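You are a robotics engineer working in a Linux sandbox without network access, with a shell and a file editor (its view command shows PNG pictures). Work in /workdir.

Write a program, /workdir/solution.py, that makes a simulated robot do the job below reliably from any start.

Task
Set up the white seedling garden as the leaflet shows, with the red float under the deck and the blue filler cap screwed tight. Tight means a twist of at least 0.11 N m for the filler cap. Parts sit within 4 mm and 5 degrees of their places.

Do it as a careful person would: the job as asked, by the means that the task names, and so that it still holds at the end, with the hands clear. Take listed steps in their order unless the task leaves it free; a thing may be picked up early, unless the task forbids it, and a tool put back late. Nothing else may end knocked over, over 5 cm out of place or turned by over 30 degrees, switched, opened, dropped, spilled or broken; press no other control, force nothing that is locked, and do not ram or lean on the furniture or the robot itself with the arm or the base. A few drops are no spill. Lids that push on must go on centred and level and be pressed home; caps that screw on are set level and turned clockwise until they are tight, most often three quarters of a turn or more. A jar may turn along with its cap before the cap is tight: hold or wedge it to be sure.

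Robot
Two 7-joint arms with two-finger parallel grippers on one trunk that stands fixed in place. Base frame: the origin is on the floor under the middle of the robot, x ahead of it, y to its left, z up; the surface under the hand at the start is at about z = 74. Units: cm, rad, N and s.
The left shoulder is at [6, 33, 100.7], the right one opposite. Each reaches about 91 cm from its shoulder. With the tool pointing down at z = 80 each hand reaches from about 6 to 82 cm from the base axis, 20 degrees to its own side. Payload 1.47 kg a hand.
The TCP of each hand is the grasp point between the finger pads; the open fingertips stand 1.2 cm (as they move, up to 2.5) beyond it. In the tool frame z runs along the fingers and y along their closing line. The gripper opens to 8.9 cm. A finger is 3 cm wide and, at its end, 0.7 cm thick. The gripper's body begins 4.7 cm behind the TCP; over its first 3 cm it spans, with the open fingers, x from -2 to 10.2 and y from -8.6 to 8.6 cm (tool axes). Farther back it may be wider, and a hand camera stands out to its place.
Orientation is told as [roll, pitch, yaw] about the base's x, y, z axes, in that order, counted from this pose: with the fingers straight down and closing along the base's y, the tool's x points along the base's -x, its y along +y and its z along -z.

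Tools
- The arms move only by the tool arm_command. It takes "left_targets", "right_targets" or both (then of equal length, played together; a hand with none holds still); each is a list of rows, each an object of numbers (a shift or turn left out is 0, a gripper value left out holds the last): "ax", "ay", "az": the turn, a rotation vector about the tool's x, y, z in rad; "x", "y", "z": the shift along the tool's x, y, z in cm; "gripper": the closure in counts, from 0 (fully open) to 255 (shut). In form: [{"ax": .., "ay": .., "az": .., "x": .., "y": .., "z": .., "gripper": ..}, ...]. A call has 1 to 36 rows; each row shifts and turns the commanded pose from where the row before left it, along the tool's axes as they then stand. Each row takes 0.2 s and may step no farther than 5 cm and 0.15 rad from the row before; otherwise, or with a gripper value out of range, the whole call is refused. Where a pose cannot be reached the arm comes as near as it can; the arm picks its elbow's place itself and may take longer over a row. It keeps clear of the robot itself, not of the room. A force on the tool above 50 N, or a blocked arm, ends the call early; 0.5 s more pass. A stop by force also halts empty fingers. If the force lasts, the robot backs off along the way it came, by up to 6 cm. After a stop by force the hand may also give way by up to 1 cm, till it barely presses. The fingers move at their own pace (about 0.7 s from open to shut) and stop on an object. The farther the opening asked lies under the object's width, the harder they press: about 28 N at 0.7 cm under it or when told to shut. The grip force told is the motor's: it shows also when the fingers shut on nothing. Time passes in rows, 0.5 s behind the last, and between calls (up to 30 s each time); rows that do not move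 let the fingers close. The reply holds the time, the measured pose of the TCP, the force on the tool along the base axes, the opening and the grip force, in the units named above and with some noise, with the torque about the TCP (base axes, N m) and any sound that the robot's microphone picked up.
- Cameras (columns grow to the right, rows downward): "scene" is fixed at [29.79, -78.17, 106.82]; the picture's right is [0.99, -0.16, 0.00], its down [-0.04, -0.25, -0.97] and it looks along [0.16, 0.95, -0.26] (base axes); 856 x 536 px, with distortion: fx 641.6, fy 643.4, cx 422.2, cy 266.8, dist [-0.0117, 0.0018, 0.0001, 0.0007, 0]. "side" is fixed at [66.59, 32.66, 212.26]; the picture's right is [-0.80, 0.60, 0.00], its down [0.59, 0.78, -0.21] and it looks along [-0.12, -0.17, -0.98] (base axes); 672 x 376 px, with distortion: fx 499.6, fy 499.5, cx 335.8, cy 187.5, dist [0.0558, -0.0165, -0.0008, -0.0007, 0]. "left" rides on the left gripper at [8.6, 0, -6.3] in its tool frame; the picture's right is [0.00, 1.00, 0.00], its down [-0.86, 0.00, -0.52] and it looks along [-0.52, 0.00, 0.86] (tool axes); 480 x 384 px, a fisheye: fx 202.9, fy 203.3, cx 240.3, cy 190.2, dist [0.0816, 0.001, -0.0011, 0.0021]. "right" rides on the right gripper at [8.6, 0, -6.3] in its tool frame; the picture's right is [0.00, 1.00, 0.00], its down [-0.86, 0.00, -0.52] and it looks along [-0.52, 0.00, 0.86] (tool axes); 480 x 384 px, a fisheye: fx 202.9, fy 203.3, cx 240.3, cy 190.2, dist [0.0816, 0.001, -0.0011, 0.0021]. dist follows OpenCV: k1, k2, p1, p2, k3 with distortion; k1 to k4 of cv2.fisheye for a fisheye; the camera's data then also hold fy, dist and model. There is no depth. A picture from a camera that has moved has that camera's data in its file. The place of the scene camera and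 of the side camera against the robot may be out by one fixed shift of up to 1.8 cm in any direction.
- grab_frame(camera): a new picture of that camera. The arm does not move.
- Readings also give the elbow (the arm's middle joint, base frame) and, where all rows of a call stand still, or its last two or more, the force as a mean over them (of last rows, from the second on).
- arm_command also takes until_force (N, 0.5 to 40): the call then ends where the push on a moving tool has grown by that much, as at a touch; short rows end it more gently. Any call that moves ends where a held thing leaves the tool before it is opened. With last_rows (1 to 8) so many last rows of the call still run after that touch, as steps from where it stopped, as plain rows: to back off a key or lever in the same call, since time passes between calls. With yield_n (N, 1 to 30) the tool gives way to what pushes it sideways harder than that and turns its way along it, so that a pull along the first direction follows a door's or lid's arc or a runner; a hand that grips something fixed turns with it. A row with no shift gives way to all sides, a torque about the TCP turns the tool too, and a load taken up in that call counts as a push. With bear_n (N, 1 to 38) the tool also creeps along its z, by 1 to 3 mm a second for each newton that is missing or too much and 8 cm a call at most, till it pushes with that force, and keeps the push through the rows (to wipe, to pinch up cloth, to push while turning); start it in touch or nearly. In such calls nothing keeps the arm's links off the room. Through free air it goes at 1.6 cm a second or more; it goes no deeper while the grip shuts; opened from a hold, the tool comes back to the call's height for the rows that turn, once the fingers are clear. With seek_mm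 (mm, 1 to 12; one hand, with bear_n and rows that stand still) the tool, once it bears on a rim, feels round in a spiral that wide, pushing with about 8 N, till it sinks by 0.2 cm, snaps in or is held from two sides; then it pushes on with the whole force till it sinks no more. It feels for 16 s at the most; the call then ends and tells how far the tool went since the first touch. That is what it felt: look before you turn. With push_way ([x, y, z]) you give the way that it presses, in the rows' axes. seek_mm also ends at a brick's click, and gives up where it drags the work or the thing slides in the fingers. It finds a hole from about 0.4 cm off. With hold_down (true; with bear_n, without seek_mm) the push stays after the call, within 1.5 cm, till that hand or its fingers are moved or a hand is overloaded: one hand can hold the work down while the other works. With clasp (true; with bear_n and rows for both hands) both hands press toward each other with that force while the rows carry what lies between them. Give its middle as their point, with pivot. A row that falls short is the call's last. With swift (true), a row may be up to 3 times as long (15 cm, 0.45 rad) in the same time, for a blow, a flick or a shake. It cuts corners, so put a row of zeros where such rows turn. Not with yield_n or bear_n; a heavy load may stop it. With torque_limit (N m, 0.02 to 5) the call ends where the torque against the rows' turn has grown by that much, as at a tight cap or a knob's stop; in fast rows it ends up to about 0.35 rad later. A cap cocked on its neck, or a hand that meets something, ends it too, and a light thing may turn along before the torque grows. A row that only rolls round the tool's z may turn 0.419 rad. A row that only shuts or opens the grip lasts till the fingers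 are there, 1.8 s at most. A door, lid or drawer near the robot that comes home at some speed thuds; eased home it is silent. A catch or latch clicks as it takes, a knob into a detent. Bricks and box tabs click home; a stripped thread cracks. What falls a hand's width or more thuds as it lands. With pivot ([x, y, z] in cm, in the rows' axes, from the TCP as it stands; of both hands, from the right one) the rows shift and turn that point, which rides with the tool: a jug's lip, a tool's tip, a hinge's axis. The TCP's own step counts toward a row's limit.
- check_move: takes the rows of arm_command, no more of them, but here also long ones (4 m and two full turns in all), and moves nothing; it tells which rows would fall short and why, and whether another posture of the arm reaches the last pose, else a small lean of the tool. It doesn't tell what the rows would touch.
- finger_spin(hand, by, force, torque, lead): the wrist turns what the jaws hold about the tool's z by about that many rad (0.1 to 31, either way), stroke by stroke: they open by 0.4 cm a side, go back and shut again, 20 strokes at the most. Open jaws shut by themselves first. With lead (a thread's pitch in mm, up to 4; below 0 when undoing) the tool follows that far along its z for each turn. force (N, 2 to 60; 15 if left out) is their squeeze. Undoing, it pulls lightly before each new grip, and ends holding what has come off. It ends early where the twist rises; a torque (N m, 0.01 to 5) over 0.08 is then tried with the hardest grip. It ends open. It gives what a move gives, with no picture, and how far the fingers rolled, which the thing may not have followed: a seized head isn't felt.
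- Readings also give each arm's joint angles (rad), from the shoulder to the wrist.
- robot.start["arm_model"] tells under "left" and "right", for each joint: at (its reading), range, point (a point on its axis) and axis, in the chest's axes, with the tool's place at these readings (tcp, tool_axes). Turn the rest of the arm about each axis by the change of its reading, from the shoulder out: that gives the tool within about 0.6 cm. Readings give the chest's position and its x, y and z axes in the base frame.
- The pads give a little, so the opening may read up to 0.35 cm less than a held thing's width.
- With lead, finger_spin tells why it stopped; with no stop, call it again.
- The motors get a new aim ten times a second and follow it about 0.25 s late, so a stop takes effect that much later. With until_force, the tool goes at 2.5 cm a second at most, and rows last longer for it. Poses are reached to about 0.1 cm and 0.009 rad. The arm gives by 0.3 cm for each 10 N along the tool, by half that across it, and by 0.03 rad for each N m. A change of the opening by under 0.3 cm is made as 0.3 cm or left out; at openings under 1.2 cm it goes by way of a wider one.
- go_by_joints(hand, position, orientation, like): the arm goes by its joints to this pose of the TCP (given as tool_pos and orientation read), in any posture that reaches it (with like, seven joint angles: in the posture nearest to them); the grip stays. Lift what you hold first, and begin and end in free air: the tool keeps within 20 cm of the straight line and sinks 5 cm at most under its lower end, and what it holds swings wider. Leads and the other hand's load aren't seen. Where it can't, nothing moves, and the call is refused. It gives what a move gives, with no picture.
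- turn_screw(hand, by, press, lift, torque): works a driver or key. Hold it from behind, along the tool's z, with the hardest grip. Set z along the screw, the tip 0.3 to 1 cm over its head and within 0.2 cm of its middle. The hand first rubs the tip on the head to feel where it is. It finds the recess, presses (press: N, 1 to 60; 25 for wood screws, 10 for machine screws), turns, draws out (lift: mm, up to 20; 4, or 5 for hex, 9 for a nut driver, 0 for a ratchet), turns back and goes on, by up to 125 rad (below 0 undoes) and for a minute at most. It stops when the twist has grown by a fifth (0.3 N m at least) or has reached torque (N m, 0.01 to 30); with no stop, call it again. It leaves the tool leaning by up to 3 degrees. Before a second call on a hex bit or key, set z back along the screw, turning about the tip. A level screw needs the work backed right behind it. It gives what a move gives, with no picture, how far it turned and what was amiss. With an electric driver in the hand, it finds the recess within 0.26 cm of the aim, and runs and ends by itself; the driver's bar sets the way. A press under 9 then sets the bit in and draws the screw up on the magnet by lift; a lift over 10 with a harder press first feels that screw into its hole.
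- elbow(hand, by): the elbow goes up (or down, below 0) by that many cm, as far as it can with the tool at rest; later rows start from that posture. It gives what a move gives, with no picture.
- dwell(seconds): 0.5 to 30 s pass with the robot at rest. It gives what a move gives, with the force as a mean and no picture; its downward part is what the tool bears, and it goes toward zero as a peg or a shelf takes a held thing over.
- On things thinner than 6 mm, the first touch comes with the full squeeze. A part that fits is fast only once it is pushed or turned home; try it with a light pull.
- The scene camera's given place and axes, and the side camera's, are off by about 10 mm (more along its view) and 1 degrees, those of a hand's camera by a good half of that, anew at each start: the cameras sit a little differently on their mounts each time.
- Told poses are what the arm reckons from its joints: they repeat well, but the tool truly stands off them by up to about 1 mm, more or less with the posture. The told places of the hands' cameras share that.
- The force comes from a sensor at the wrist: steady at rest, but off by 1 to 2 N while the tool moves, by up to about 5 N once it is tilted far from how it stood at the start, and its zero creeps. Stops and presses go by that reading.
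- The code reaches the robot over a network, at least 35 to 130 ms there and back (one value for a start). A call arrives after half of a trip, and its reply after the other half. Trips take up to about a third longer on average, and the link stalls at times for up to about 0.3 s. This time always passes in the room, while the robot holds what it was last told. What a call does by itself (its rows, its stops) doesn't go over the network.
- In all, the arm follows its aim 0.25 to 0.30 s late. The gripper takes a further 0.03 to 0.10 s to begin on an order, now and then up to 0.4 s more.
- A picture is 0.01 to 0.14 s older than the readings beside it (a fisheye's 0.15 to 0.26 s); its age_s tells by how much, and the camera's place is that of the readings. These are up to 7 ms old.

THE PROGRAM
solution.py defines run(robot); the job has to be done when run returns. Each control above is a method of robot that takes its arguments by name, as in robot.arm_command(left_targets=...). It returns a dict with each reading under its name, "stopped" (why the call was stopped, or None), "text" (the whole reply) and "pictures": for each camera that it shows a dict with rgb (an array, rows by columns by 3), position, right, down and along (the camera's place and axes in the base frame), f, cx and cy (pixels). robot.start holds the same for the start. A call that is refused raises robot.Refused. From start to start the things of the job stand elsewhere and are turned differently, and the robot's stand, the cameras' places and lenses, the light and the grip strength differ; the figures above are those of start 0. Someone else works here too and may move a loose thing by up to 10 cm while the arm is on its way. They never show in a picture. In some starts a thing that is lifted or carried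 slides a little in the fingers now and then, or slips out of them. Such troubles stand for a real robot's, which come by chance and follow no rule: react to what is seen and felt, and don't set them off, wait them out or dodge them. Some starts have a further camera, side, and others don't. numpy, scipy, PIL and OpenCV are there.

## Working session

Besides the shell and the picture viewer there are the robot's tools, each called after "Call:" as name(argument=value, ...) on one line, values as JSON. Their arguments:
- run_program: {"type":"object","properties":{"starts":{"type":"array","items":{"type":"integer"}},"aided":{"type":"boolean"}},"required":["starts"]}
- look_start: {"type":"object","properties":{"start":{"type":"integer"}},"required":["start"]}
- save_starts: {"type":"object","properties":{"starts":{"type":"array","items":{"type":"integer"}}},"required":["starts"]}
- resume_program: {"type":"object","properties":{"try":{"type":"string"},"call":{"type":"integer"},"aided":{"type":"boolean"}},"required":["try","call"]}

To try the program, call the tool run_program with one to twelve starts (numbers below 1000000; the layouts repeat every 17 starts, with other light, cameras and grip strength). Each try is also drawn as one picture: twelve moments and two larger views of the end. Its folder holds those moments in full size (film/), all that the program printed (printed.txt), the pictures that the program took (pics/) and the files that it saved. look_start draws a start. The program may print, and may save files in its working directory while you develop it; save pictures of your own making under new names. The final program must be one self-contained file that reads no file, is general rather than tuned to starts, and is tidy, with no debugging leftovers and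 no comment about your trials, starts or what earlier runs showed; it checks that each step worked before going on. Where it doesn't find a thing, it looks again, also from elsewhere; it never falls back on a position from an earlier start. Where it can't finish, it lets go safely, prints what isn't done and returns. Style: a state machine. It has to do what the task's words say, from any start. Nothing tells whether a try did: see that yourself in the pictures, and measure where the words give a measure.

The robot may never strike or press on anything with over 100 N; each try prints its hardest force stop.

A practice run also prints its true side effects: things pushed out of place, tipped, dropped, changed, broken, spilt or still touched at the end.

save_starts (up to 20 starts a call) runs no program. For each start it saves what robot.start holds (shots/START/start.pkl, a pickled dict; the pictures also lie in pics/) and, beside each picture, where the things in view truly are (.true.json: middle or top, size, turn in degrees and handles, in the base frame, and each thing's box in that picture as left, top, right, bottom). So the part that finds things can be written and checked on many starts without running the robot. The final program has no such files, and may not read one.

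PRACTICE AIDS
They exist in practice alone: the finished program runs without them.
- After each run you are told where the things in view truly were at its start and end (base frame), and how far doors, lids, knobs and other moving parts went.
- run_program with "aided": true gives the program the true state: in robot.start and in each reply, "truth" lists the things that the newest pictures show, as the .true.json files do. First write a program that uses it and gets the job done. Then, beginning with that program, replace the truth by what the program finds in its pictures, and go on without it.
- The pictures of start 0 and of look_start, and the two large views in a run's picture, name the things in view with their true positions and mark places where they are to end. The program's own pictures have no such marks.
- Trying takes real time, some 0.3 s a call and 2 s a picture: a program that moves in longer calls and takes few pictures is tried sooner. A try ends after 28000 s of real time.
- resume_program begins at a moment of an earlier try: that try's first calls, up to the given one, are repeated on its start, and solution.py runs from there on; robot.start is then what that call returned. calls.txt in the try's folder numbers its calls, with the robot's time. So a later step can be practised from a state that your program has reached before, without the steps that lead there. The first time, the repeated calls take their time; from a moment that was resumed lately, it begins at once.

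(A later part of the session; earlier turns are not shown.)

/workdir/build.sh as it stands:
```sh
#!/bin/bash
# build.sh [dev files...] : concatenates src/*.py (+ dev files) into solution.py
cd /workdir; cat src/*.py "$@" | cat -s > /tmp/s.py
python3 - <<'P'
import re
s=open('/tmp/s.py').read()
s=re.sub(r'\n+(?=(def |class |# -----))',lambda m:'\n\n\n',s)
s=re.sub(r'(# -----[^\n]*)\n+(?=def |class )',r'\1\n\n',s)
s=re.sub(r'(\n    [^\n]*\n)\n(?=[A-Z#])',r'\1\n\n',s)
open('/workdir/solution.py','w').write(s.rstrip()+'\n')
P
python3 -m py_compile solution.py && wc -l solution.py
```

Call:
run_program(starts=[153,154,155,156,157,158,163,164,165,166,167,168])

```text
start 153: the program ran to its end; ended at 1094 s after 748 calls; force stops 0; side effects: none; picture: runs/040_start153/film.png
truly, at the start (base frame, cm): garden tank middle [57.1, -2.5, 77.5], turned 82.0 degrees; level float middle [35.6, -22.7, 78.1], turned -84.0 degrees; garden deck middle [33.3, -1.2, 75.1], turned -85.0 degrees; net cup middle [55.5, 36.4, 76.5], turned -81.0 degrees; seedling plug middle [31.8, 20.7, 76.6], turned -78.0 degrees; clear dome middle [39.5, 22.6, 76.3], turned 67.0 degrees; kale marker middle [47.8, -28.1, 77.5], turned -93.0 degrees; net cup middle [49.4, 26.0, 76.5], turned 179.0 degrees; seedling plug middle [62.0, 40.7, 76.6], turned 84.0 degrees; clear dome middle [62.8, 34.4, 76.3], turned 95.0 degrees; basil marker middle [52.8, -28.4, 77.5], turned -93.0 degrees; net cup middle [57.2, 26.1, 76.5], turned -52.0 degrees; seedling plug middle [71.7, 27.9, 76.6], turned 22.0 degrees; clear dome middle [59.0, 48.3, 76.3], turned 87.0 degrees; chard marker middle [42.9, -27.9, 77.5], turned -93.0 degrees; lamp post middle [59.6, -26.0, 83.5], turned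 -93.0 degrees
truly, at the end (base frame, cm): garden tank middle [56.5, -2.2, 77.5], turned 81.0 degrees; level float middle [53.5, -14.1, 78.7], turned -48.0 degrees; garden deck middle [56.4, -2.2, 81.1], turned 81.0 degrees; net cup middle [54.2, -8.7, 79.2], turned -132.0 degrees; seedling plug middle [56.1, 4.7, 79.7], turned -87.0 degrees; clear dome middle [56.3, 4.8, 83.1], turned 59.0 degrees; kale marker middle [59.2, -9.4, 83.0], turned -99.0 degrees; net cup middle [55.1, -2.0, 79.2], turned 149.0 degrees; seedling plug middle [54.2, -8.8, 79.7], turned 49.0 degrees; clear dome middle [55.1, -2.0, 83.1], turned 72.0 degrees; basil marker middle [60.2, -2.7, 83.0], turned -99.0 degrees; net cup middle [56.3, 4.7, 79.2], turned -61.0 degrees; seedling plug middle [55.1, -2.1, 79.7], turned 3.0 degrees; clear dome middle [54.1, -8.6, 83.1], turned 19.0 degrees; chard marker middle [61.2, 4.0, 83.0], turned -99.0 degrees; lamp post middle [53.9, -18.3, 85.5], turned -83.0 degrees
The garden is set up.

start 154: the program ran to its end; ended at 1128 s after 855 calls; force stops 0; side effects: none; picture: runs/040_start154/film.png
truly, at the start (base frame, cm): garden tank middle [63.3, -11.5, 77.5], turned -89.0 degrees; level float middle [38.7, -28.8, 78.1], turned 73.0 degrees; garden deck middle [39.5, -10.0, 75.1], turned -90.0 degrees; net cup middle [37.3, 21.5, 76.5], turned -102.0 degrees; seedling plug middle [38.4, 12.4, 76.6], turned 114.0 degrees; clear dome middle [38.7, 37.7, 76.3], turned -8.0 degrees; kale marker middle [52.6, -38.5, 77.5], turned -86.0 degrees; net cup middle [57.5, 26.4, 76.5], turned -126.0 degrees; seedling plug middle [32.2, 9.4, 76.6], turned -176.0 degrees; clear dome middle [45.9, 27.5, 76.3], turned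 3.0 degrees; basil marker middle [57.6, -38.2, 77.5], turned -86.0 degrees; net cup middle [60.2, 13.4, 76.5], turned -74.0 degrees; seedling plug middle [68.3, 40.6, 76.6], turned 67.0 degrees; clear dome middle [51.6, 15.1, 76.3], turned 12.0 degrees; chard marker middle [47.7, -38.8, 77.5], turned -86.0 degrees; lamp post middle [64.1, -35.1, 83.5], turned -86.0 degrees
truly, at the end (base frame, cm): garden tank middle [63.1, -11.6, 77.5], turned -89.0 degrees; level float middle [64.2, 0.7, 78.7], turned 44.0 degrees; garden deck middle [63.2, -11.5, 81.1], turned -89.0 degrees; net cup middle [64.5, -18.2, 79.2], turned 125.0 degrees; seedling plug middle [64.3, -4.8, 79.7], turned -112.0 degrees; clear dome middle [64.6, -18.2, 83.1], turned -145.0 degrees; kale marker middle [59.3, -4.7, 83.0], turned -89.0 degrees; net cup middle [64.4, -11.5, 79.2], turned 173.0 degrees; seedling plug middle [64.5, -11.5, 79.7], turned 141.0 degrees; clear dome middle [64.4, -11.5, 83.1], turned 153.0 degrees; basil marker middle [59.4, -11.5, 83.0], turned -89.0 degrees; net cup middle [64.3, -4.8, 79.2], turned -92.0 degrees; seedling plug middle [64.6, -18.3, 79.7], turned -50.0 degrees; clear dome middle [64.3, -4.8, 83.1], turned -1.0 degrees; chard marker middle [59.5, -18.4, 83.0], turned -89.0 degrees; lamp post middle [63.3, -27.8, 85.5], turned -74.0 degrees
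The garden is set up.

start 155: the program ran to its end; ended at 1002 s after 726 calls; force stops 0; side effects: none; picture: runs/040_start155/film.png
truly, at the start (base frame, cm): garden tank middle [68.7, -10.6, 77.5], turned -93.0 degrees; level float middle [49.9, -27.3, 78.1], turned 56.0 degrees; garden deck middle [45.8, -7.7, 75.1], turned -89.0 degrees; net cup middle [78.5, 36.0, 76.5], turned 84.0 degrees; seedling plug middle [44.4, 29.0, 76.6], turned -170.0 degrees; clear dome middle [63.4, 19.8, 76.3], turned 75.0 degrees; kale marker middle [52.6, -35.9, 77.5], turned -91.0 degrees; net cup middle [41.3, 37.7, 76.5], turned 55.0 degrees; seedling plug middle [70.3, 16.9, 76.6], turned 82.0 degrees; clear dome middle [80.4, 13.5, 76.3], turned 56.0 degrees; basil marker middle [57.6, -35.9, 77.5], turned -91.0 degrees; net cup middle [49.1, 15.6, 76.5], turned -176.0 degrees; seedling plug middle [56.2, 26.5, 76.6], turned 116.0 degrees; clear dome middle [55.3, 38.6, 76.3], turned 84.0 degrees; chard marker middle [47.6, -35.8, 77.5], turned -91.0 degrees; lamp post middle [64.2, -33.3, 83.5], turned -91.0 degrees
truly, at the end (base frame, cm): garden tank middle [68.7, -10.7, 77.5], turned -93.0 degrees; level float middle [70.6, 1.4, 78.7], turned 8.0 degrees; garden deck middle [68.7, -10.6, 81.1], turned -93.0 degrees; net cup middle [69.9, -10.7, 79.2], turned 4.0 degrees; seedling plug middle [69.6, -17.4, 79.7], turned 51.0 degrees; clear dome middle [69.8, -10.6, 83.1], turned -3.0 degrees; kale marker middle [65.4, -3.6, 83.0], turned -93.0 degrees; net cup middle [69.5, -17.5, 79.2], turned -65.0 degrees; seedling plug middle [70.4, -3.7, 79.7], turned 81.0 degrees; clear dome middle [70.4, -3.7, 83.1], turned 24.0 degrees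; basil marker middle [65.0, -10.4, 83.0], turned -93.0 degrees; net cup middle [70.4, -3.8, 79.2], turned 139.0 degrees; seedling plug middle [70.0, -10.6, 79.7], turned 42.0 degrees; clear dome middle [69.4, -17.5, 83.1], turned -52.0 degrees; chard marker middle [64.6, -17.2, 83.0], turned -93.0 degrees; lamp post middle [67.7, -27.0, 85.5], turned -78.0 degrees
The garden is set up.

start 156: the program ran to its end; ended at 1063 s after 742 calls; force stops 0; side effects: none; picture: runs/040_start156/film.png
truly, at the start (base frame, cm): garden tank middle [67.4, -6.4, 77.5], turned -98.0 degrees; level float middle [43.9, -24.7, 78.1], turned 142.0 degrees; garden deck middle [42.6, -2.8, 75.1], turned -91.0 degrees; net cup middle [46.6, 18.3, 76.5], turned -80.0 degrees; seedling plug middle [47.7, 30.0, 76.6], turned -159.0 degrees; clear dome middle [44.0, 41.7, 76.3], turned 122.0 degrees; kale marker middle [56.0, -34.5, 77.5], turned -92.0 degrees; net cup middle [40.0, 29.0, 76.5], turned 166.0 degrees; seedling plug middle [62.2, 30.2, 76.6], turned -37.0 degrees; clear dome middle [55.5, 45.7, 76.3], turned -114.0 degrees; basil marker middle [61.0, -34.6, 77.5], turned -92.0 degrees; net cup middle [64.7, 20.0, 76.5], turned -91.0 degrees; seedling plug middle [75.8, 25.6, 76.6], turned 69.0 degrees; clear dome middle [82.6, 34.4, 76.3], turned 125.0 degrees; chard marker middle [51.0, -34.4, 77.5], turned -92.0 degrees; lamp post middle [67.6, -32.1, 83.5], turned -92.0 degrees
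truly, at the end (base frame, cm): garden tank middle [67.4, -6.3, 77.5], turned -98.0 degrees; level float middle [70.2, 5.6, 78.7], turned 89.0 degrees; garden deck middle [67.5, -6.2, 81.1], turned -98.0 degrees; net cup middle [68.6, -6.5, 79.2], turned -50.0 degrees; seedling plug middle [67.8, -13.2, 79.7], turned -81.0 degrees; clear dome middle [68.6, -6.5, 83.1], turned -68.0 degrees; kale marker middle [64.6, 1.0, 83.0], turned -97.0 degrees; net cup middle [67.9, -13.1, 79.2], turned 14.0 degrees; seedling plug middle [68.7, -6.5, 79.7], turned -73.0 degrees; clear dome middle [67.9, -13.1, 83.1], turned 104.0 degrees; basil marker middle [63.8, -5.8, 83.0], turned -98.0 degrees; net cup middle [69.6, 0.4, 79.2], turned -130.0 degrees; seedling plug middle [69.6, 0.4, 79.7], turned 21.0 degrees; clear dome middle [69.6, 0.4, 83.1], turned 79.0 degrees; chard marker middle [62.8, -12.5, 83.0], turned -98.0 degrees; lamp post middle [65.3, -22.4, 85.5], turned -82.0 degrees
The garden is set up.

start 157: the program ran to its end; ended at 1116 s after 777 calls; force stops 0; side effects: none; picture: runs/040_start157/film.png
truly, at the start (base frame, cm): garden tank middle [62.9, 3.7, 77.5], turned -84.0 degrees; level float middle [34.9, -14.2, 78.1], turned 172.0 degrees; garden deck middle [38.8, 7.3, 75.1], turned -91.0 degrees; net cup middle [43.2, 28.5, 76.5], turned -95.0 degrees; seedling plug middle [48.7, 37.7, 76.6], turned 138.0 degrees; clear dome middle [34.6, 33.7, 76.3], turned 69.0 degrees; kale marker middle [52.9, -21.5, 77.5], turned -94.0 degrees; net cup middle [57.5, 31.0, 76.5], turned -61.0 degrees; seedling plug middle [70.3, 31.3, 76.6], turned -143.0 degrees; clear dome middle [76.3, 42.7, 76.3], turned 78.0 degrees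; basil marker middle [57.9, -21.8, 77.5], turned -94.0 degrees; net cup middle [49.9, 48.8, 76.5], turned -36.0 degrees; seedling plug middle [61.9, 39.8, 76.6], turned 109.0 degrees; clear dome middle [36.4, 53.1, 76.3], turned -147.0 degrees; chard marker middle [47.9, -21.2, 77.5], turned -94.0 degrees; lamp post middle [64.7, -19.5, 83.5], turned -94.0 degrees
truly, at the end (base frame, cm): garden tank middle [62.6, 3.6, 77.5], turned -83.0 degrees; level float middle [62.3, 16.0, 78.7], turned -135.0 degrees; garden deck middle [62.6, 3.7, 81.1], turned -83.0 degrees; net cup middle [63.8, 3.8, 79.2], turned -128.0 degrees; seedling plug middle [64.7, -3.0, 79.7], turned 104.0 degrees; clear dome middle [63.7, 3.8, 83.1], turned 48.0 degrees; kale marker middle [58.0, 10.0, 83.0], turned -83.0 degrees; net cup middle [63.0, 10.6, 79.2], turned -87.0 degrees; seedling plug middle [63.0, 10.6, 79.7], turned -161.0 degrees; clear dome middle [62.9, 10.6, 83.1], turned 53.0 degrees; basil marker middle [58.9, 3.2, 83.0], turned -83.0 degrees; net cup middle [64.6, -3.0, 79.2], turned -51.0 degrees; seedling plug middle [63.8, 3.8, 79.7], turned 73.0 degrees; clear dome middle [64.6, -3.0, 83.1], turned 159.0 degrees; chard marker middle [59.8, -3.5, 83.0], turned -83.0 degrees; lamp post middle [64.6, -12.5, 85.5], turned -83.0 degrees
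The garden is set up.

start 158: the program ran to its end; ended at 1062 s after 737 calls; force stops 0; side effects: none; picture: runs/040_start158/film.png
truly, at the start (base frame, cm): garden tank middle [66.8, -1.6, 77.5], turned -86.0 degrees; level float middle [45.9, -18.6, 78.1], turned 153.0 degrees; garden deck middle [43.9, 0.1, 75.1], turned -89.0 degrees; net cup middle [42.3, 26.0, 76.5], turned -83.0 degrees; seedling plug middle [58.1, 44.4, 76.6], turned 26.0 degrees; clear dome middle [56.0, 31.0, 76.3], turned -2.0 degrees; kale marker middle [57.3, -28.2, 77.5], turned -82.0 degrees; net cup middle [52.2, 21.6, 76.5], turned -67.0 degrees; seedling plug middle [41.7, 37.8, 76.6], turned -113.0 degrees; clear dome middle [66.4, 38.7, 76.3], turned 50.0 degrees; basil marker middle [62.3, -27.5, 77.5], turned -82.0 degrees; net cup middle [70.2, 22.8, 76.5], turned 50.0 degrees; seedling plug middle [44.3, 51.2, 76.6], turned 32.0 degrees; clear dome middle [84.5, 36.1, 76.3], turned -87.0 degrees; chard marker middle [52.4, -28.9, 77.5], turned -82.0 degrees; lamp post middle [68.4, -23.9, 83.5], turned -82.0 degrees
truly, at the end (base frame, cm): garden tank middle [66.8, -1.6, 77.5], turned -86.0 degrees; level float middle [67.1, 10.6, 78.7], turned -172.0 degrees; garden deck middle [66.8, -1.6, 81.1], turned -86.0 degrees; net cup middle [68.5, -8.2, 79.2], turned 2.0 degrees; seedling plug middle [67.4, 5.2, 79.7], turned -13.0 degrees; clear dome middle [67.4, 5.2, 83.1], turned -26.0 degrees; kale marker middle [62.6, 4.9, 83.0], turned -86.0 degrees; net cup middle [67.9, -1.5, 79.2], turned -75.0 degrees; seedling plug middle [68.1, -1.5, 79.7], turned -46.0 degrees; clear dome middle [67.9, -1.5, 83.1], turned 7.0 degrees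; basil marker middle [63.1, -1.9, 83.0], turned -86.0 degrees; net cup middle [67.4, 5.3, 79.2], turned 34.0 degrees; seedling plug middle [68.4, -8.3, 79.7], turned -70.0 degrees; clear dome middle [68.5, -8.3, 83.1], turned -128.0 degrees; chard marker middle [63.5, -8.6, 83.0], turned -86.0 degrees; lamp post middle [68.0, -17.9, 85.5], turned -71.0 degrees
The garden is set up.

start 163: the program ran to its end; ended at 1299 s after 945 calls; force stops 0; side effects: none; picture: runs/040_start163/film.png
truly, at the start (base frame, cm): garden tank middle [63.3, -11.2, 77.5], turned -84.0 degrees; level float middle [39.1, -40.2, 78.1], turned 135.0 degrees; garden deck middle [38.7, -7.1, 75.1], turned -89.0 degrees; net cup middle [35.3, 16.5, 76.5], turned 53.0 degrees; seedling plug middle [44.0, 14.4, 76.6], turned -88.0 degrees; clear dome middle [39.0, 36.0, 76.3], turned 127.0 degrees; kale marker middle [52.9, -38.5, 77.5], turned -80.0 degrees; net cup middle [49.1, 26.0, 76.5], turned -172.0 degrees; seedling plug middle [50.0, 33.7, 76.6], turned -68.0 degrees; clear dome middle [75.5, 34.4, 76.3], turned -46.0 degrees; basil marker middle [57.8, -37.6, 77.5], turned -80.0 degrees; net cup middle [58.0, 16.6, 76.5], turned 5.0 degrees; seedling plug middle [67.5, 21.0, 76.6], turned -15.0 degrees; clear dome middle [62.5, 28.3, 76.3], turned 39.0 degrees; chard marker middle [47.9, -39.4, 77.5], turned -80.0 degrees; lamp post middle [63.8, -33.8, 83.5], turned -80.0 degrees
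truly, at the end (base frame, cm): garden tank middle [63.4, -11.7, 77.5], turned -87.0 degrees; level float middle [63.9, 0.6, 78.7], turned 138.0 degrees; garden deck middle [63.4, -11.6, 81.1], turned -87.0 degrees; net cup middle [64.7, -11.6, 79.2], turned -97.0 degrees; seedling plug middle [64.7, -11.7, 79.7], turned -120.0 degrees; clear dome middle [65.0, -18.3, 83.1], turned -5.0 degrees; kale marker middle [59.3, -5.0, 83.0], turned -87.0 degrees; net cup middle [65.0, -18.3, 79.2], turned 55.0 degrees; seedling plug middle [65.1, -18.4, 79.7], turned 164.0 degrees; clear dome middle [64.8, -11.6, 83.1], turned -104.0 degrees; basil marker middle [59.7, -11.9, 83.0], turned -87.0 degrees; net cup middle [64.3, -4.8, 79.2], turned -5.0 degrees; seedling plug middle [64.2, -4.9, 79.7], turned -41.0 degrees; clear dome middle [64.3, -4.8, 83.1], turned -3.0 degrees; chard marker middle [60.0, -18.6, 83.0], turned -87.0 degrees; lamp post middle [64.2, -27.9, 85.5], turned -72.0 degrees
The garden is set up.

start 164: the program ran to its end; ended at 1156 s after 767 calls; force stops 0; side effects: none; picture: runs/040_start164/film.png
truly, at the start (base frame, cm): garden tank middle [68.5, 5.6, 77.5], turned -85.0 degrees; level float middle [47.8, -23.5, 78.1], turned -86.0 degrees; garden deck middle [44.0, 0.1, 75.1], turned 88.0 degrees; net cup middle [70.9, 29.7, 76.5], turned -70.0 degrees; seedling plug middle [65.7, 44.9, 76.6], turned 165.0 degrees; clear dome middle [51.2, 44.1, 76.3], turned 73.0 degrees; kale marker middle [58.6, -22.1, 77.5], turned -85.0 degrees; net cup middle [42.6, 28.0, 76.5], turned -80.0 degrees; seedling plug middle [44.4, 20.9, 76.6], turned -165.0 degrees; clear dome middle [41.3, 40.3, 76.3], turned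 61.0 degrees; basil marker middle [63.6, -21.7, 77.5], turned -85.0 degrees; net cup middle [72.4, 52.9, 76.5], turned 92.0 degrees; seedling plug middle [52.6, 32.2, 76.6], turned 17.0 degrees; clear dome middle [57.6, 52.4, 76.3], turned 107.0 degrees; chard marker middle [53.6, -22.6, 77.5], turned -85.0 degrees; lamp post middle [69.9, -18.5, 83.5], turned -85.0 degrees
truly, at the end (base frame, cm): garden tank middle [68.6, 5.7, 77.5], turned -85.0 degrees; level float middle [68.7, 18.0, 78.7], turned -65.0 degrees; garden deck middle [68.6, 5.6, 81.1], turned -85.0 degrees; net cup middle [69.3, 12.5, 79.2], turned -86.0 degrees; seedling plug middle [70.3, -1.0, 79.7], turned -114.0 degrees; clear dome middle [69.1, 12.6, 83.1], turned 33.0 degrees; kale marker middle [64.3, 12.2, 83.0], turned -85.0 degrees; net cup middle [69.8, 5.8, 79.2], turned -92.0 degrees; seedling plug middle [69.3, 12.6, 79.7], turned -164.0 degrees; clear dome middle [69.7, 5.9, 83.1], turned 5.0 degrees; basil marker middle [64.9, 5.4, 83.0], turned 95.0 degrees; net cup middle [70.3, -1.0, 79.2], turned 38.0 degrees; seedling plug middle [69.8, 5.8, 79.7], turned -2.0 degrees; clear dome middle [70.4, -1.2, 83.1], turned 97.0 degrees; chard marker middle [65.5, -1.4, 83.0], turned -85.0 degrees; lamp post middle [70.0, -10.6, 85.5], turned -85.0 degrees
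The garden is set up.

start 165: the program ran to its end; ended at 1069 s after 736 calls; force stops 0; side effects: none; picture: runs/040_start165/film.png
truly, at the start (base frame, cm): garden tank middle [70.8, -5.7, 77.5], turned -91.0 degrees; level float middle [45.0, -33.5, 78.1], turned -44.0 degrees; garden deck middle [47.2, -5.0, 75.1], turned -89.0 degrees; net cup middle [51.3, 21.4, 76.5], turned -20.0 degrees; seedling plug middle [53.7, 39.5, 76.6], turned 63.0 degrees; clear dome middle [56.0, 31.7, 76.3], turned 50.0 degrees; kale marker middle [57.5, -32.8, 77.5], turned -80.0 degrees; net cup middle [88.8, 27.6, 76.5], turned -84.0 degrees; seedling plug middle [82.2, 21.1, 76.6], turned -158.0 degrees; clear dome middle [62.9, 42.1, 76.3], turned -177.0 degrees; basil marker middle [62.4, -31.9, 77.5], turned -80.0 degrees; net cup middle [69.2, 18.6, 76.5], turned 145.0 degrees; seedling plug middle [66.6, 28.4, 76.6], turned 19.0 degrees; clear dome middle [71.0, 40.9, 76.3], turned -152.0 degrees; chard marker middle [52.6, -33.7, 77.5], turned -80.0 degrees; lamp post middle [68.4, -28.1, 83.5], turned -80.0 degrees
truly, at the end (base frame, cm): garden tank middle [70.6, -5.6, 77.5], turned -92.0 degrees; level float middle [72.2, 6.6, 78.7], turned -90.0 degrees; garden deck middle [70.6, -5.7, 81.1], turned -92.0 degrees; net cup middle [71.7, -5.8, 79.2], turned 84.0 degrees; seedling plug middle [71.4, -12.6, 79.7], turned -75.0 degrees; clear dome middle [71.9, 1.0, 83.1], turned 2.0 degrees; kale marker middle [67.1, 1.3, 83.0], turned -92.0 degrees; net cup middle [71.5, -12.6, 79.2], turned -116.0 degrees; seedling plug middle [71.9, 1.0, 79.7], turned -175.0 degrees; clear dome middle [71.5, -12.6, 83.1], turned 34.0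 degrees; basil marker middle [66.8, -5.5, 83.0], turned -92.0 degrees; net cup middle [71.9, 1.0, 79.2], turned 128.0 degrees; seedling plug middle [71.6, -5.8, 79.7], turned -14.0 degrees; clear dome middle [71.6, -5.8, 83.1], turned 146.0 degrees; chard marker middle [66.6, -12.3, 83.0], turned -92.0 degrees; lamp post middle [70.1, -21.9, 85.5], turned -77.0 degrees
The garden is set up.

start 166: the program ran to its end; ended at 1204 s after 776 calls; force stops 0; side effects: none; picture: runs/040_start166/film.png
truly, at the start (base frame, cm): garden tank middle [72.6, 2.5, 77.5], turned -85.0 degrees; level float middle [53.5, -24.4, 78.1], turned -87.0 degrees; garden deck middle [48.3, 3.7, 75.1], turned -88.0 degrees; net cup middle [47.2, 26.6, 76.5], turned -141.0 degrees; seedling plug middle [66.0, 41.0, 76.6], turned 90.0 degrees; clear dome middle [73.6, 41.0, 76.3], turned 150.0 degrees; kale marker middle [63.7, -23.1, 77.5], turned -93.0 degrees; net cup middle [46.6, 40.2, 76.5], turned 103.0 degrees; seedling plug middle [72.4, 33.1, 76.6], turned 74.0 degrees; clear dome middle [61.9, 32.3, 76.3], turned 98.0 degrees; basil marker middle [68.7, -23.4, 77.5], turned -93.0 degrees; net cup middle [71.1, 55.2, 76.5], turned 172.0 degrees; seedling plug middle [44.4, 49.4, 76.6], turned -149.0 degrees; clear dome middle [81.6, 42.7, 76.3], turned 95.0 degrees; chard marker middle [58.7, -22.9, 77.5], turned -93.0 degrees; lamp post middle [75.4, -21.1, 83.5], turned -93.0 degrees
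truly, at the end (base frame, cm): garden tank middle [72.7, 2.7, 77.5], turned -85.0 degrees; level float middle [72.8, 15.0, 78.7], turned -141.0 degrees; garden deck middle [72.7, 2.7, 81.1], turned -85.0 degrees; net cup middle [73.4, 9.6, 79.2], turned -148.0 degrees; seedling plug middle [73.8, 2.8, 79.7], turned 80.0 degrees; clear dome middle [73.7, 2.9, 83.1], turned 94.0 degrees; kale marker middle [68.3, 9.1, 83.0], turned -85.0 degrees; net cup middle [73.8, 2.9, 79.2], turned 5.0 degrees; seedling plug middle [73.3, 9.5, 79.7], turned 49.0 degrees; clear dome middle [73.4, 9.6, 83.1], turned 72.0 degrees; basil marker middle [69.0, 2.4, 83.0], turned 95.0 degrees; net cup middle [74.5, -3.9, 79.2], turned 111.0 degrees; seedling plug middle [74.6, -4.0, 79.7], turned -127.0 degrees; clear dome middle [74.4, -3.8, 83.1], turned 83.0 degrees; chard marker middle [69.5, -4.4, 83.0], turned -85.0 degrees; lamp post middle [74.1, -13.6, 85.5], turned -84.0 degrees
The garden is set up.

start 167: the program ran to its end; ended at 1047 s after 737 calls; force stops 0; side effects: none; picture: runs/040_start167/film.png
truly, at the start (base frame, cm): garden tank middle [67.0, -8.3, 77.5], turned -96.0 degrees; level float middle [49.6, -39.1, 78.1], turned -54.0 degrees; garden deck middle [43.4, -3.2, 75.1], turned -87.0 degrees; net cup middle [42.4, 19.5, 76.5], turned 170.0 degrees; seedling plug middle [88.9, 15.9, 76.6], turned -39.0 degrees; clear dome middle [50.6, 37.8, 76.3], turned -143.0 degrees; kale marker middle [59.8, -36.3, 77.5], turned -95.0 degrees; net cup middle [55.6, 27.1, 76.5], turned 86.0 degrees; seedling plug middle [47.0, 28.2, 76.6], turned 122.0 degrees; clear dome middle [60.5, 37.7, 76.3], turned 93.0 degrees; basil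 marker middle [64.7, -36.7, 77.5], turned -95.0 degrees; net cup middle [76.1, 15.9, 76.5], turned -85.0 degrees; seedling plug middle [55.4, 17.2, 76.6], turned -25.0 degrees; clear dome middle [79.9, 29.5, 76.3], turned 152.0 degrees; chard marker middle [54.8, -35.9, 77.5], turned -95.0 degrees; lamp post middle [71.5, -34.5, 83.5], turned -95.0 degrees
truly, at the end (base frame, cm): garden tank middle [67.0, -8.3, 77.5], turned -96.0 degrees; level float middle [69.3, 3.6, 78.7], turned -15.0 degrees; garden deck middle [67.0, -8.3, 81.1], turned -96.0 degrees; net cup middle [68.1, -8.4, 79.2], turned 68.0 degrees; seedling plug middle [68.1, -8.5, 79.7], turned -77.0 degrees; clear dome middle [67.5, -15.3, 83.1], turned 46.0 degrees; kale marker middle [63.9, -1.2, 83.0], turned -96.0 degrees; net cup middle [67.5, -15.3, 79.2], turned -36.0 degrees; seedling plug middle [67.6, -15.2, 79.7], turned -33.0 degrees; clear dome middle [68.0, -8.5, 83.1], turned -47.0 degrees; basil marker middle [63.2, -7.9, 83.0], turned -95.0 degrees; net cup middle [68.9, -1.7, 79.2], turned -93.0 degrees; seedling plug middle [68.8, -1.8, 79.7], turned 7.0 degrees; clear dome middle [68.9, -1.7, 83.1], turned 86.0 degrees; chard marker middle [62.6, -14.7, 83.0], turned -95.0 degrees; lamp post middle [65.4, -24.6, 85.5], turned -81.0 degrees
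The garden is set up.

start 168: the program ran to its end; ended at 1235 s after 958 calls; force stops 0; side effects: none; picture: runs/040_start168/film.png
truly, at the start (base frame, cm): garden tank middle [68.0, -7.9, 77.5], turned -87.0 degrees; level float middle [81.9, -31.0, 78.1], turned 82.0 degrees; garden deck middle [43.3, -13.3, 75.1], turned -90.0 degrees; net cup middle [69.3, 16.5, 76.5], turned 159.0 degrees; seedling plug middle [62.7, 34.3, 76.6], turned 91.0 degrees; clear dome middle [47.7, 23.5, 76.3], turned -73.0 degrees; kale marker middle [57.2, -32.5, 77.5], turned -90.0 degrees; net cup middle [57.6, 22.9, 76.5], turned -21.0 degrees; seedling plug middle [45.5, 35.1, 76.6], turned 1.0 degrees; clear dome middle [69.1, 27.4, 76.3], turned -146.0 degrees; basil marker middle [62.2, -32.4, 77.5], turned -90.0 degrees; net cup middle [39.8, 26.1, 76.5], turned 99.0 degrees; seedling plug middle [82.6, 36.1, 76.6], turned 90.0 degrees; clear dome middle [43.3, 44.5, 76.3], turned -72.0 degrees; chard marker middle [52.2, -32.5, 77.5], turned -90.0 degrees; lamp post middle [68.8, -29.7, 83.5], turned -90.0 degrees
truly, at the end (base frame, cm): garden tank middle [67.9, -8.0, 77.5], turned -88.0 degrees; level float middle [68.6, 4.2, 78.7], turned 84.0 degrees; garden deck middle [67.9, -8.1, 81.1], turned -88.0 degrees; net cup middle [68.8, -1.2, 79.2], turned -152.0 degrees; seedling plug middle [68.9, -1.3, 79.7], turned 64.0 degrees; clear dome middle [68.9, -8.1, 83.1], turned 170.0 degrees; kale marker middle [63.9, -1.4, 83.0], turned -88.0 degrees; net cup middle [69.0, -8.0, 79.2], turned 17.0 degrees; seedling plug middle [69.4, -14.9, 79.7], turned 0.0 degrees; clear dome middle [68.9, -1.2, 83.1], turned -175.0 degrees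; basil marker middle [64.2, -8.3, 83.0], turned -88.0 degrees; net cup middle [69.4, -14.9, 79.2], turned -53.0 degrees; seedling plug middle [69.0, -8.1, 79.7], turned 64.0 degrees; clear dome middle [69.4, -14.9, 83.1], turned 127.0 degrees; chard marker middle [64.4, -15.0, 83.0], turned -88.0 degrees; lamp post middle [68.5, -24.3, 85.5], turned -87.0 degrees
The garden is set up.
```

```bash
cd /workdir; grep -l "leant\|hardest" runs/040_*/trace.txt; ./sum.py 040 | grep -v "DOUBT net cup 1\|DOUBT plug 1" | cut -c1-150; cp -r src src_040; grep -h cpu runs/040_*/trace.txt | tr '\n' ' '
```

```text
== 040_start153
  214 GRAS p43 net cup float left tilt 0.00: SAY Setback: the net cup isn't where it was
  219 SEAR p49 net cup float left tilt 0.00: PIN net cup True [49.74 43.97 77.21] lean 0.00
  747 FINI p153 lamp bar left tilt 0.00: SAY The garden is set up.
== 040_start154
  854 FINI p145 lamp bar right tilt 0.00: SAY The garden is set up.
== 040_start155
  725 FINI p145 lamp bar right tilt 0.00: SAY The garden is set up.
== 040_start156
  132 DRAW cap right tilt 0.45 DRAW
  444 CHEC p91 dome cap left tilt 0.38: DOUBT dome 1
  741 FINI p151 lamp bar right tilt 0.00: SAY The garden is set up.
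== 040_start157
  94 GRAS p28 deck left tilt 0.15: SAY Setback: the deck didn't come along
  106 SEAR p34 deck left tilt 0.15: PIN deck True [36.77 7.16 74.75] lean 0.00
  776 FINI p156 lamp bar left tilt 0.15: SAY The garden is set up.
== 040_start158
  697 AIM p141 lamp bar right tilt 0.15: SAY Setback: the lamp bar seems to have slid in the fingers
  700 EXAMINE lamp bar right tilt 0.15
  736 FINI p150 lamp bar right tilt 0.15: SAY The garden is set up.
== 040_start163
  944 FINI p145 lamp bar right tilt 0.00: SAY The garden is set up.
== 040_start164
  327 AIM p65 plug cap left tilt 0.15: SAY Setback: the plug seems to have slid in the fingers
  330 EXAMINE plug cap left tilt 0.15
  355 GRAS p73 plug middle left tilt 0.00: SAY Setback: the plug isn't where it was
  360 SEAR p79 plug middle left tilt 0.00: PIN plug True [58.86 28.85 77.77] lean 0.00
  766 FINI p157 lamp bar left tilt 0.15: SAY The garden is set up.
== 040_start165
  698 AIM p143 lamp bar right tilt 0.30: SAY Setback: the lamp bar seems to have slid in the fingers
  701 EXAMINE lamp bar right tilt 0.30
  735 FINI p152 lamp bar right tilt 0.30: SAY The garden is set up.
== 040_start166
  purple marker right tilt 0.15: 3 tries
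  701 EXAMINE post cap right tilt 0.15
  post cap right tilt 0.15: 2 tries
  775 FINI p155 lamp bar left tilt 0.60: SAY The garden is set up.
== 040_start167
  736 FINI p147 lamp bar right tilt 0.00: SAY The garden is set up.
== 040_start168
  483 GRAS p55 net cup float left tilt 0.15: SAY Setback: the net cup isn't where it was
  488 SEAR p61 net cup float left tilt 0.15: PIN net cup True [74.07 23.47 77.21] lean 0.00
  957 FINI p153 lamp bar right tilt 0.00: SAY The garden is set up.
cpu 75.127086891 cpu 68.915003352 cpu 70.237752347 cpu 73.315794009 cpu 70.304378386 cpu 73.927663578 cpu 69.14967504799999 cpu 82.76804327800001 cpu 76.968992805 cpu 79.704653286 cpu 67.066988408 cpu 77.393269808 
```

```bash
cd /workdir && sed -i 's/^NDROPS, NSLIDES, WEIGHTS = .*/NDROPS, NSLIDES, WEIGHTS = 0, 5, [1, 1, 1, 1, 1, 1, 1, 1, 1]/' dev/drop.py && ./build.sh dev/log.py dev/drop.py
```

```text
2345 solution.py
```

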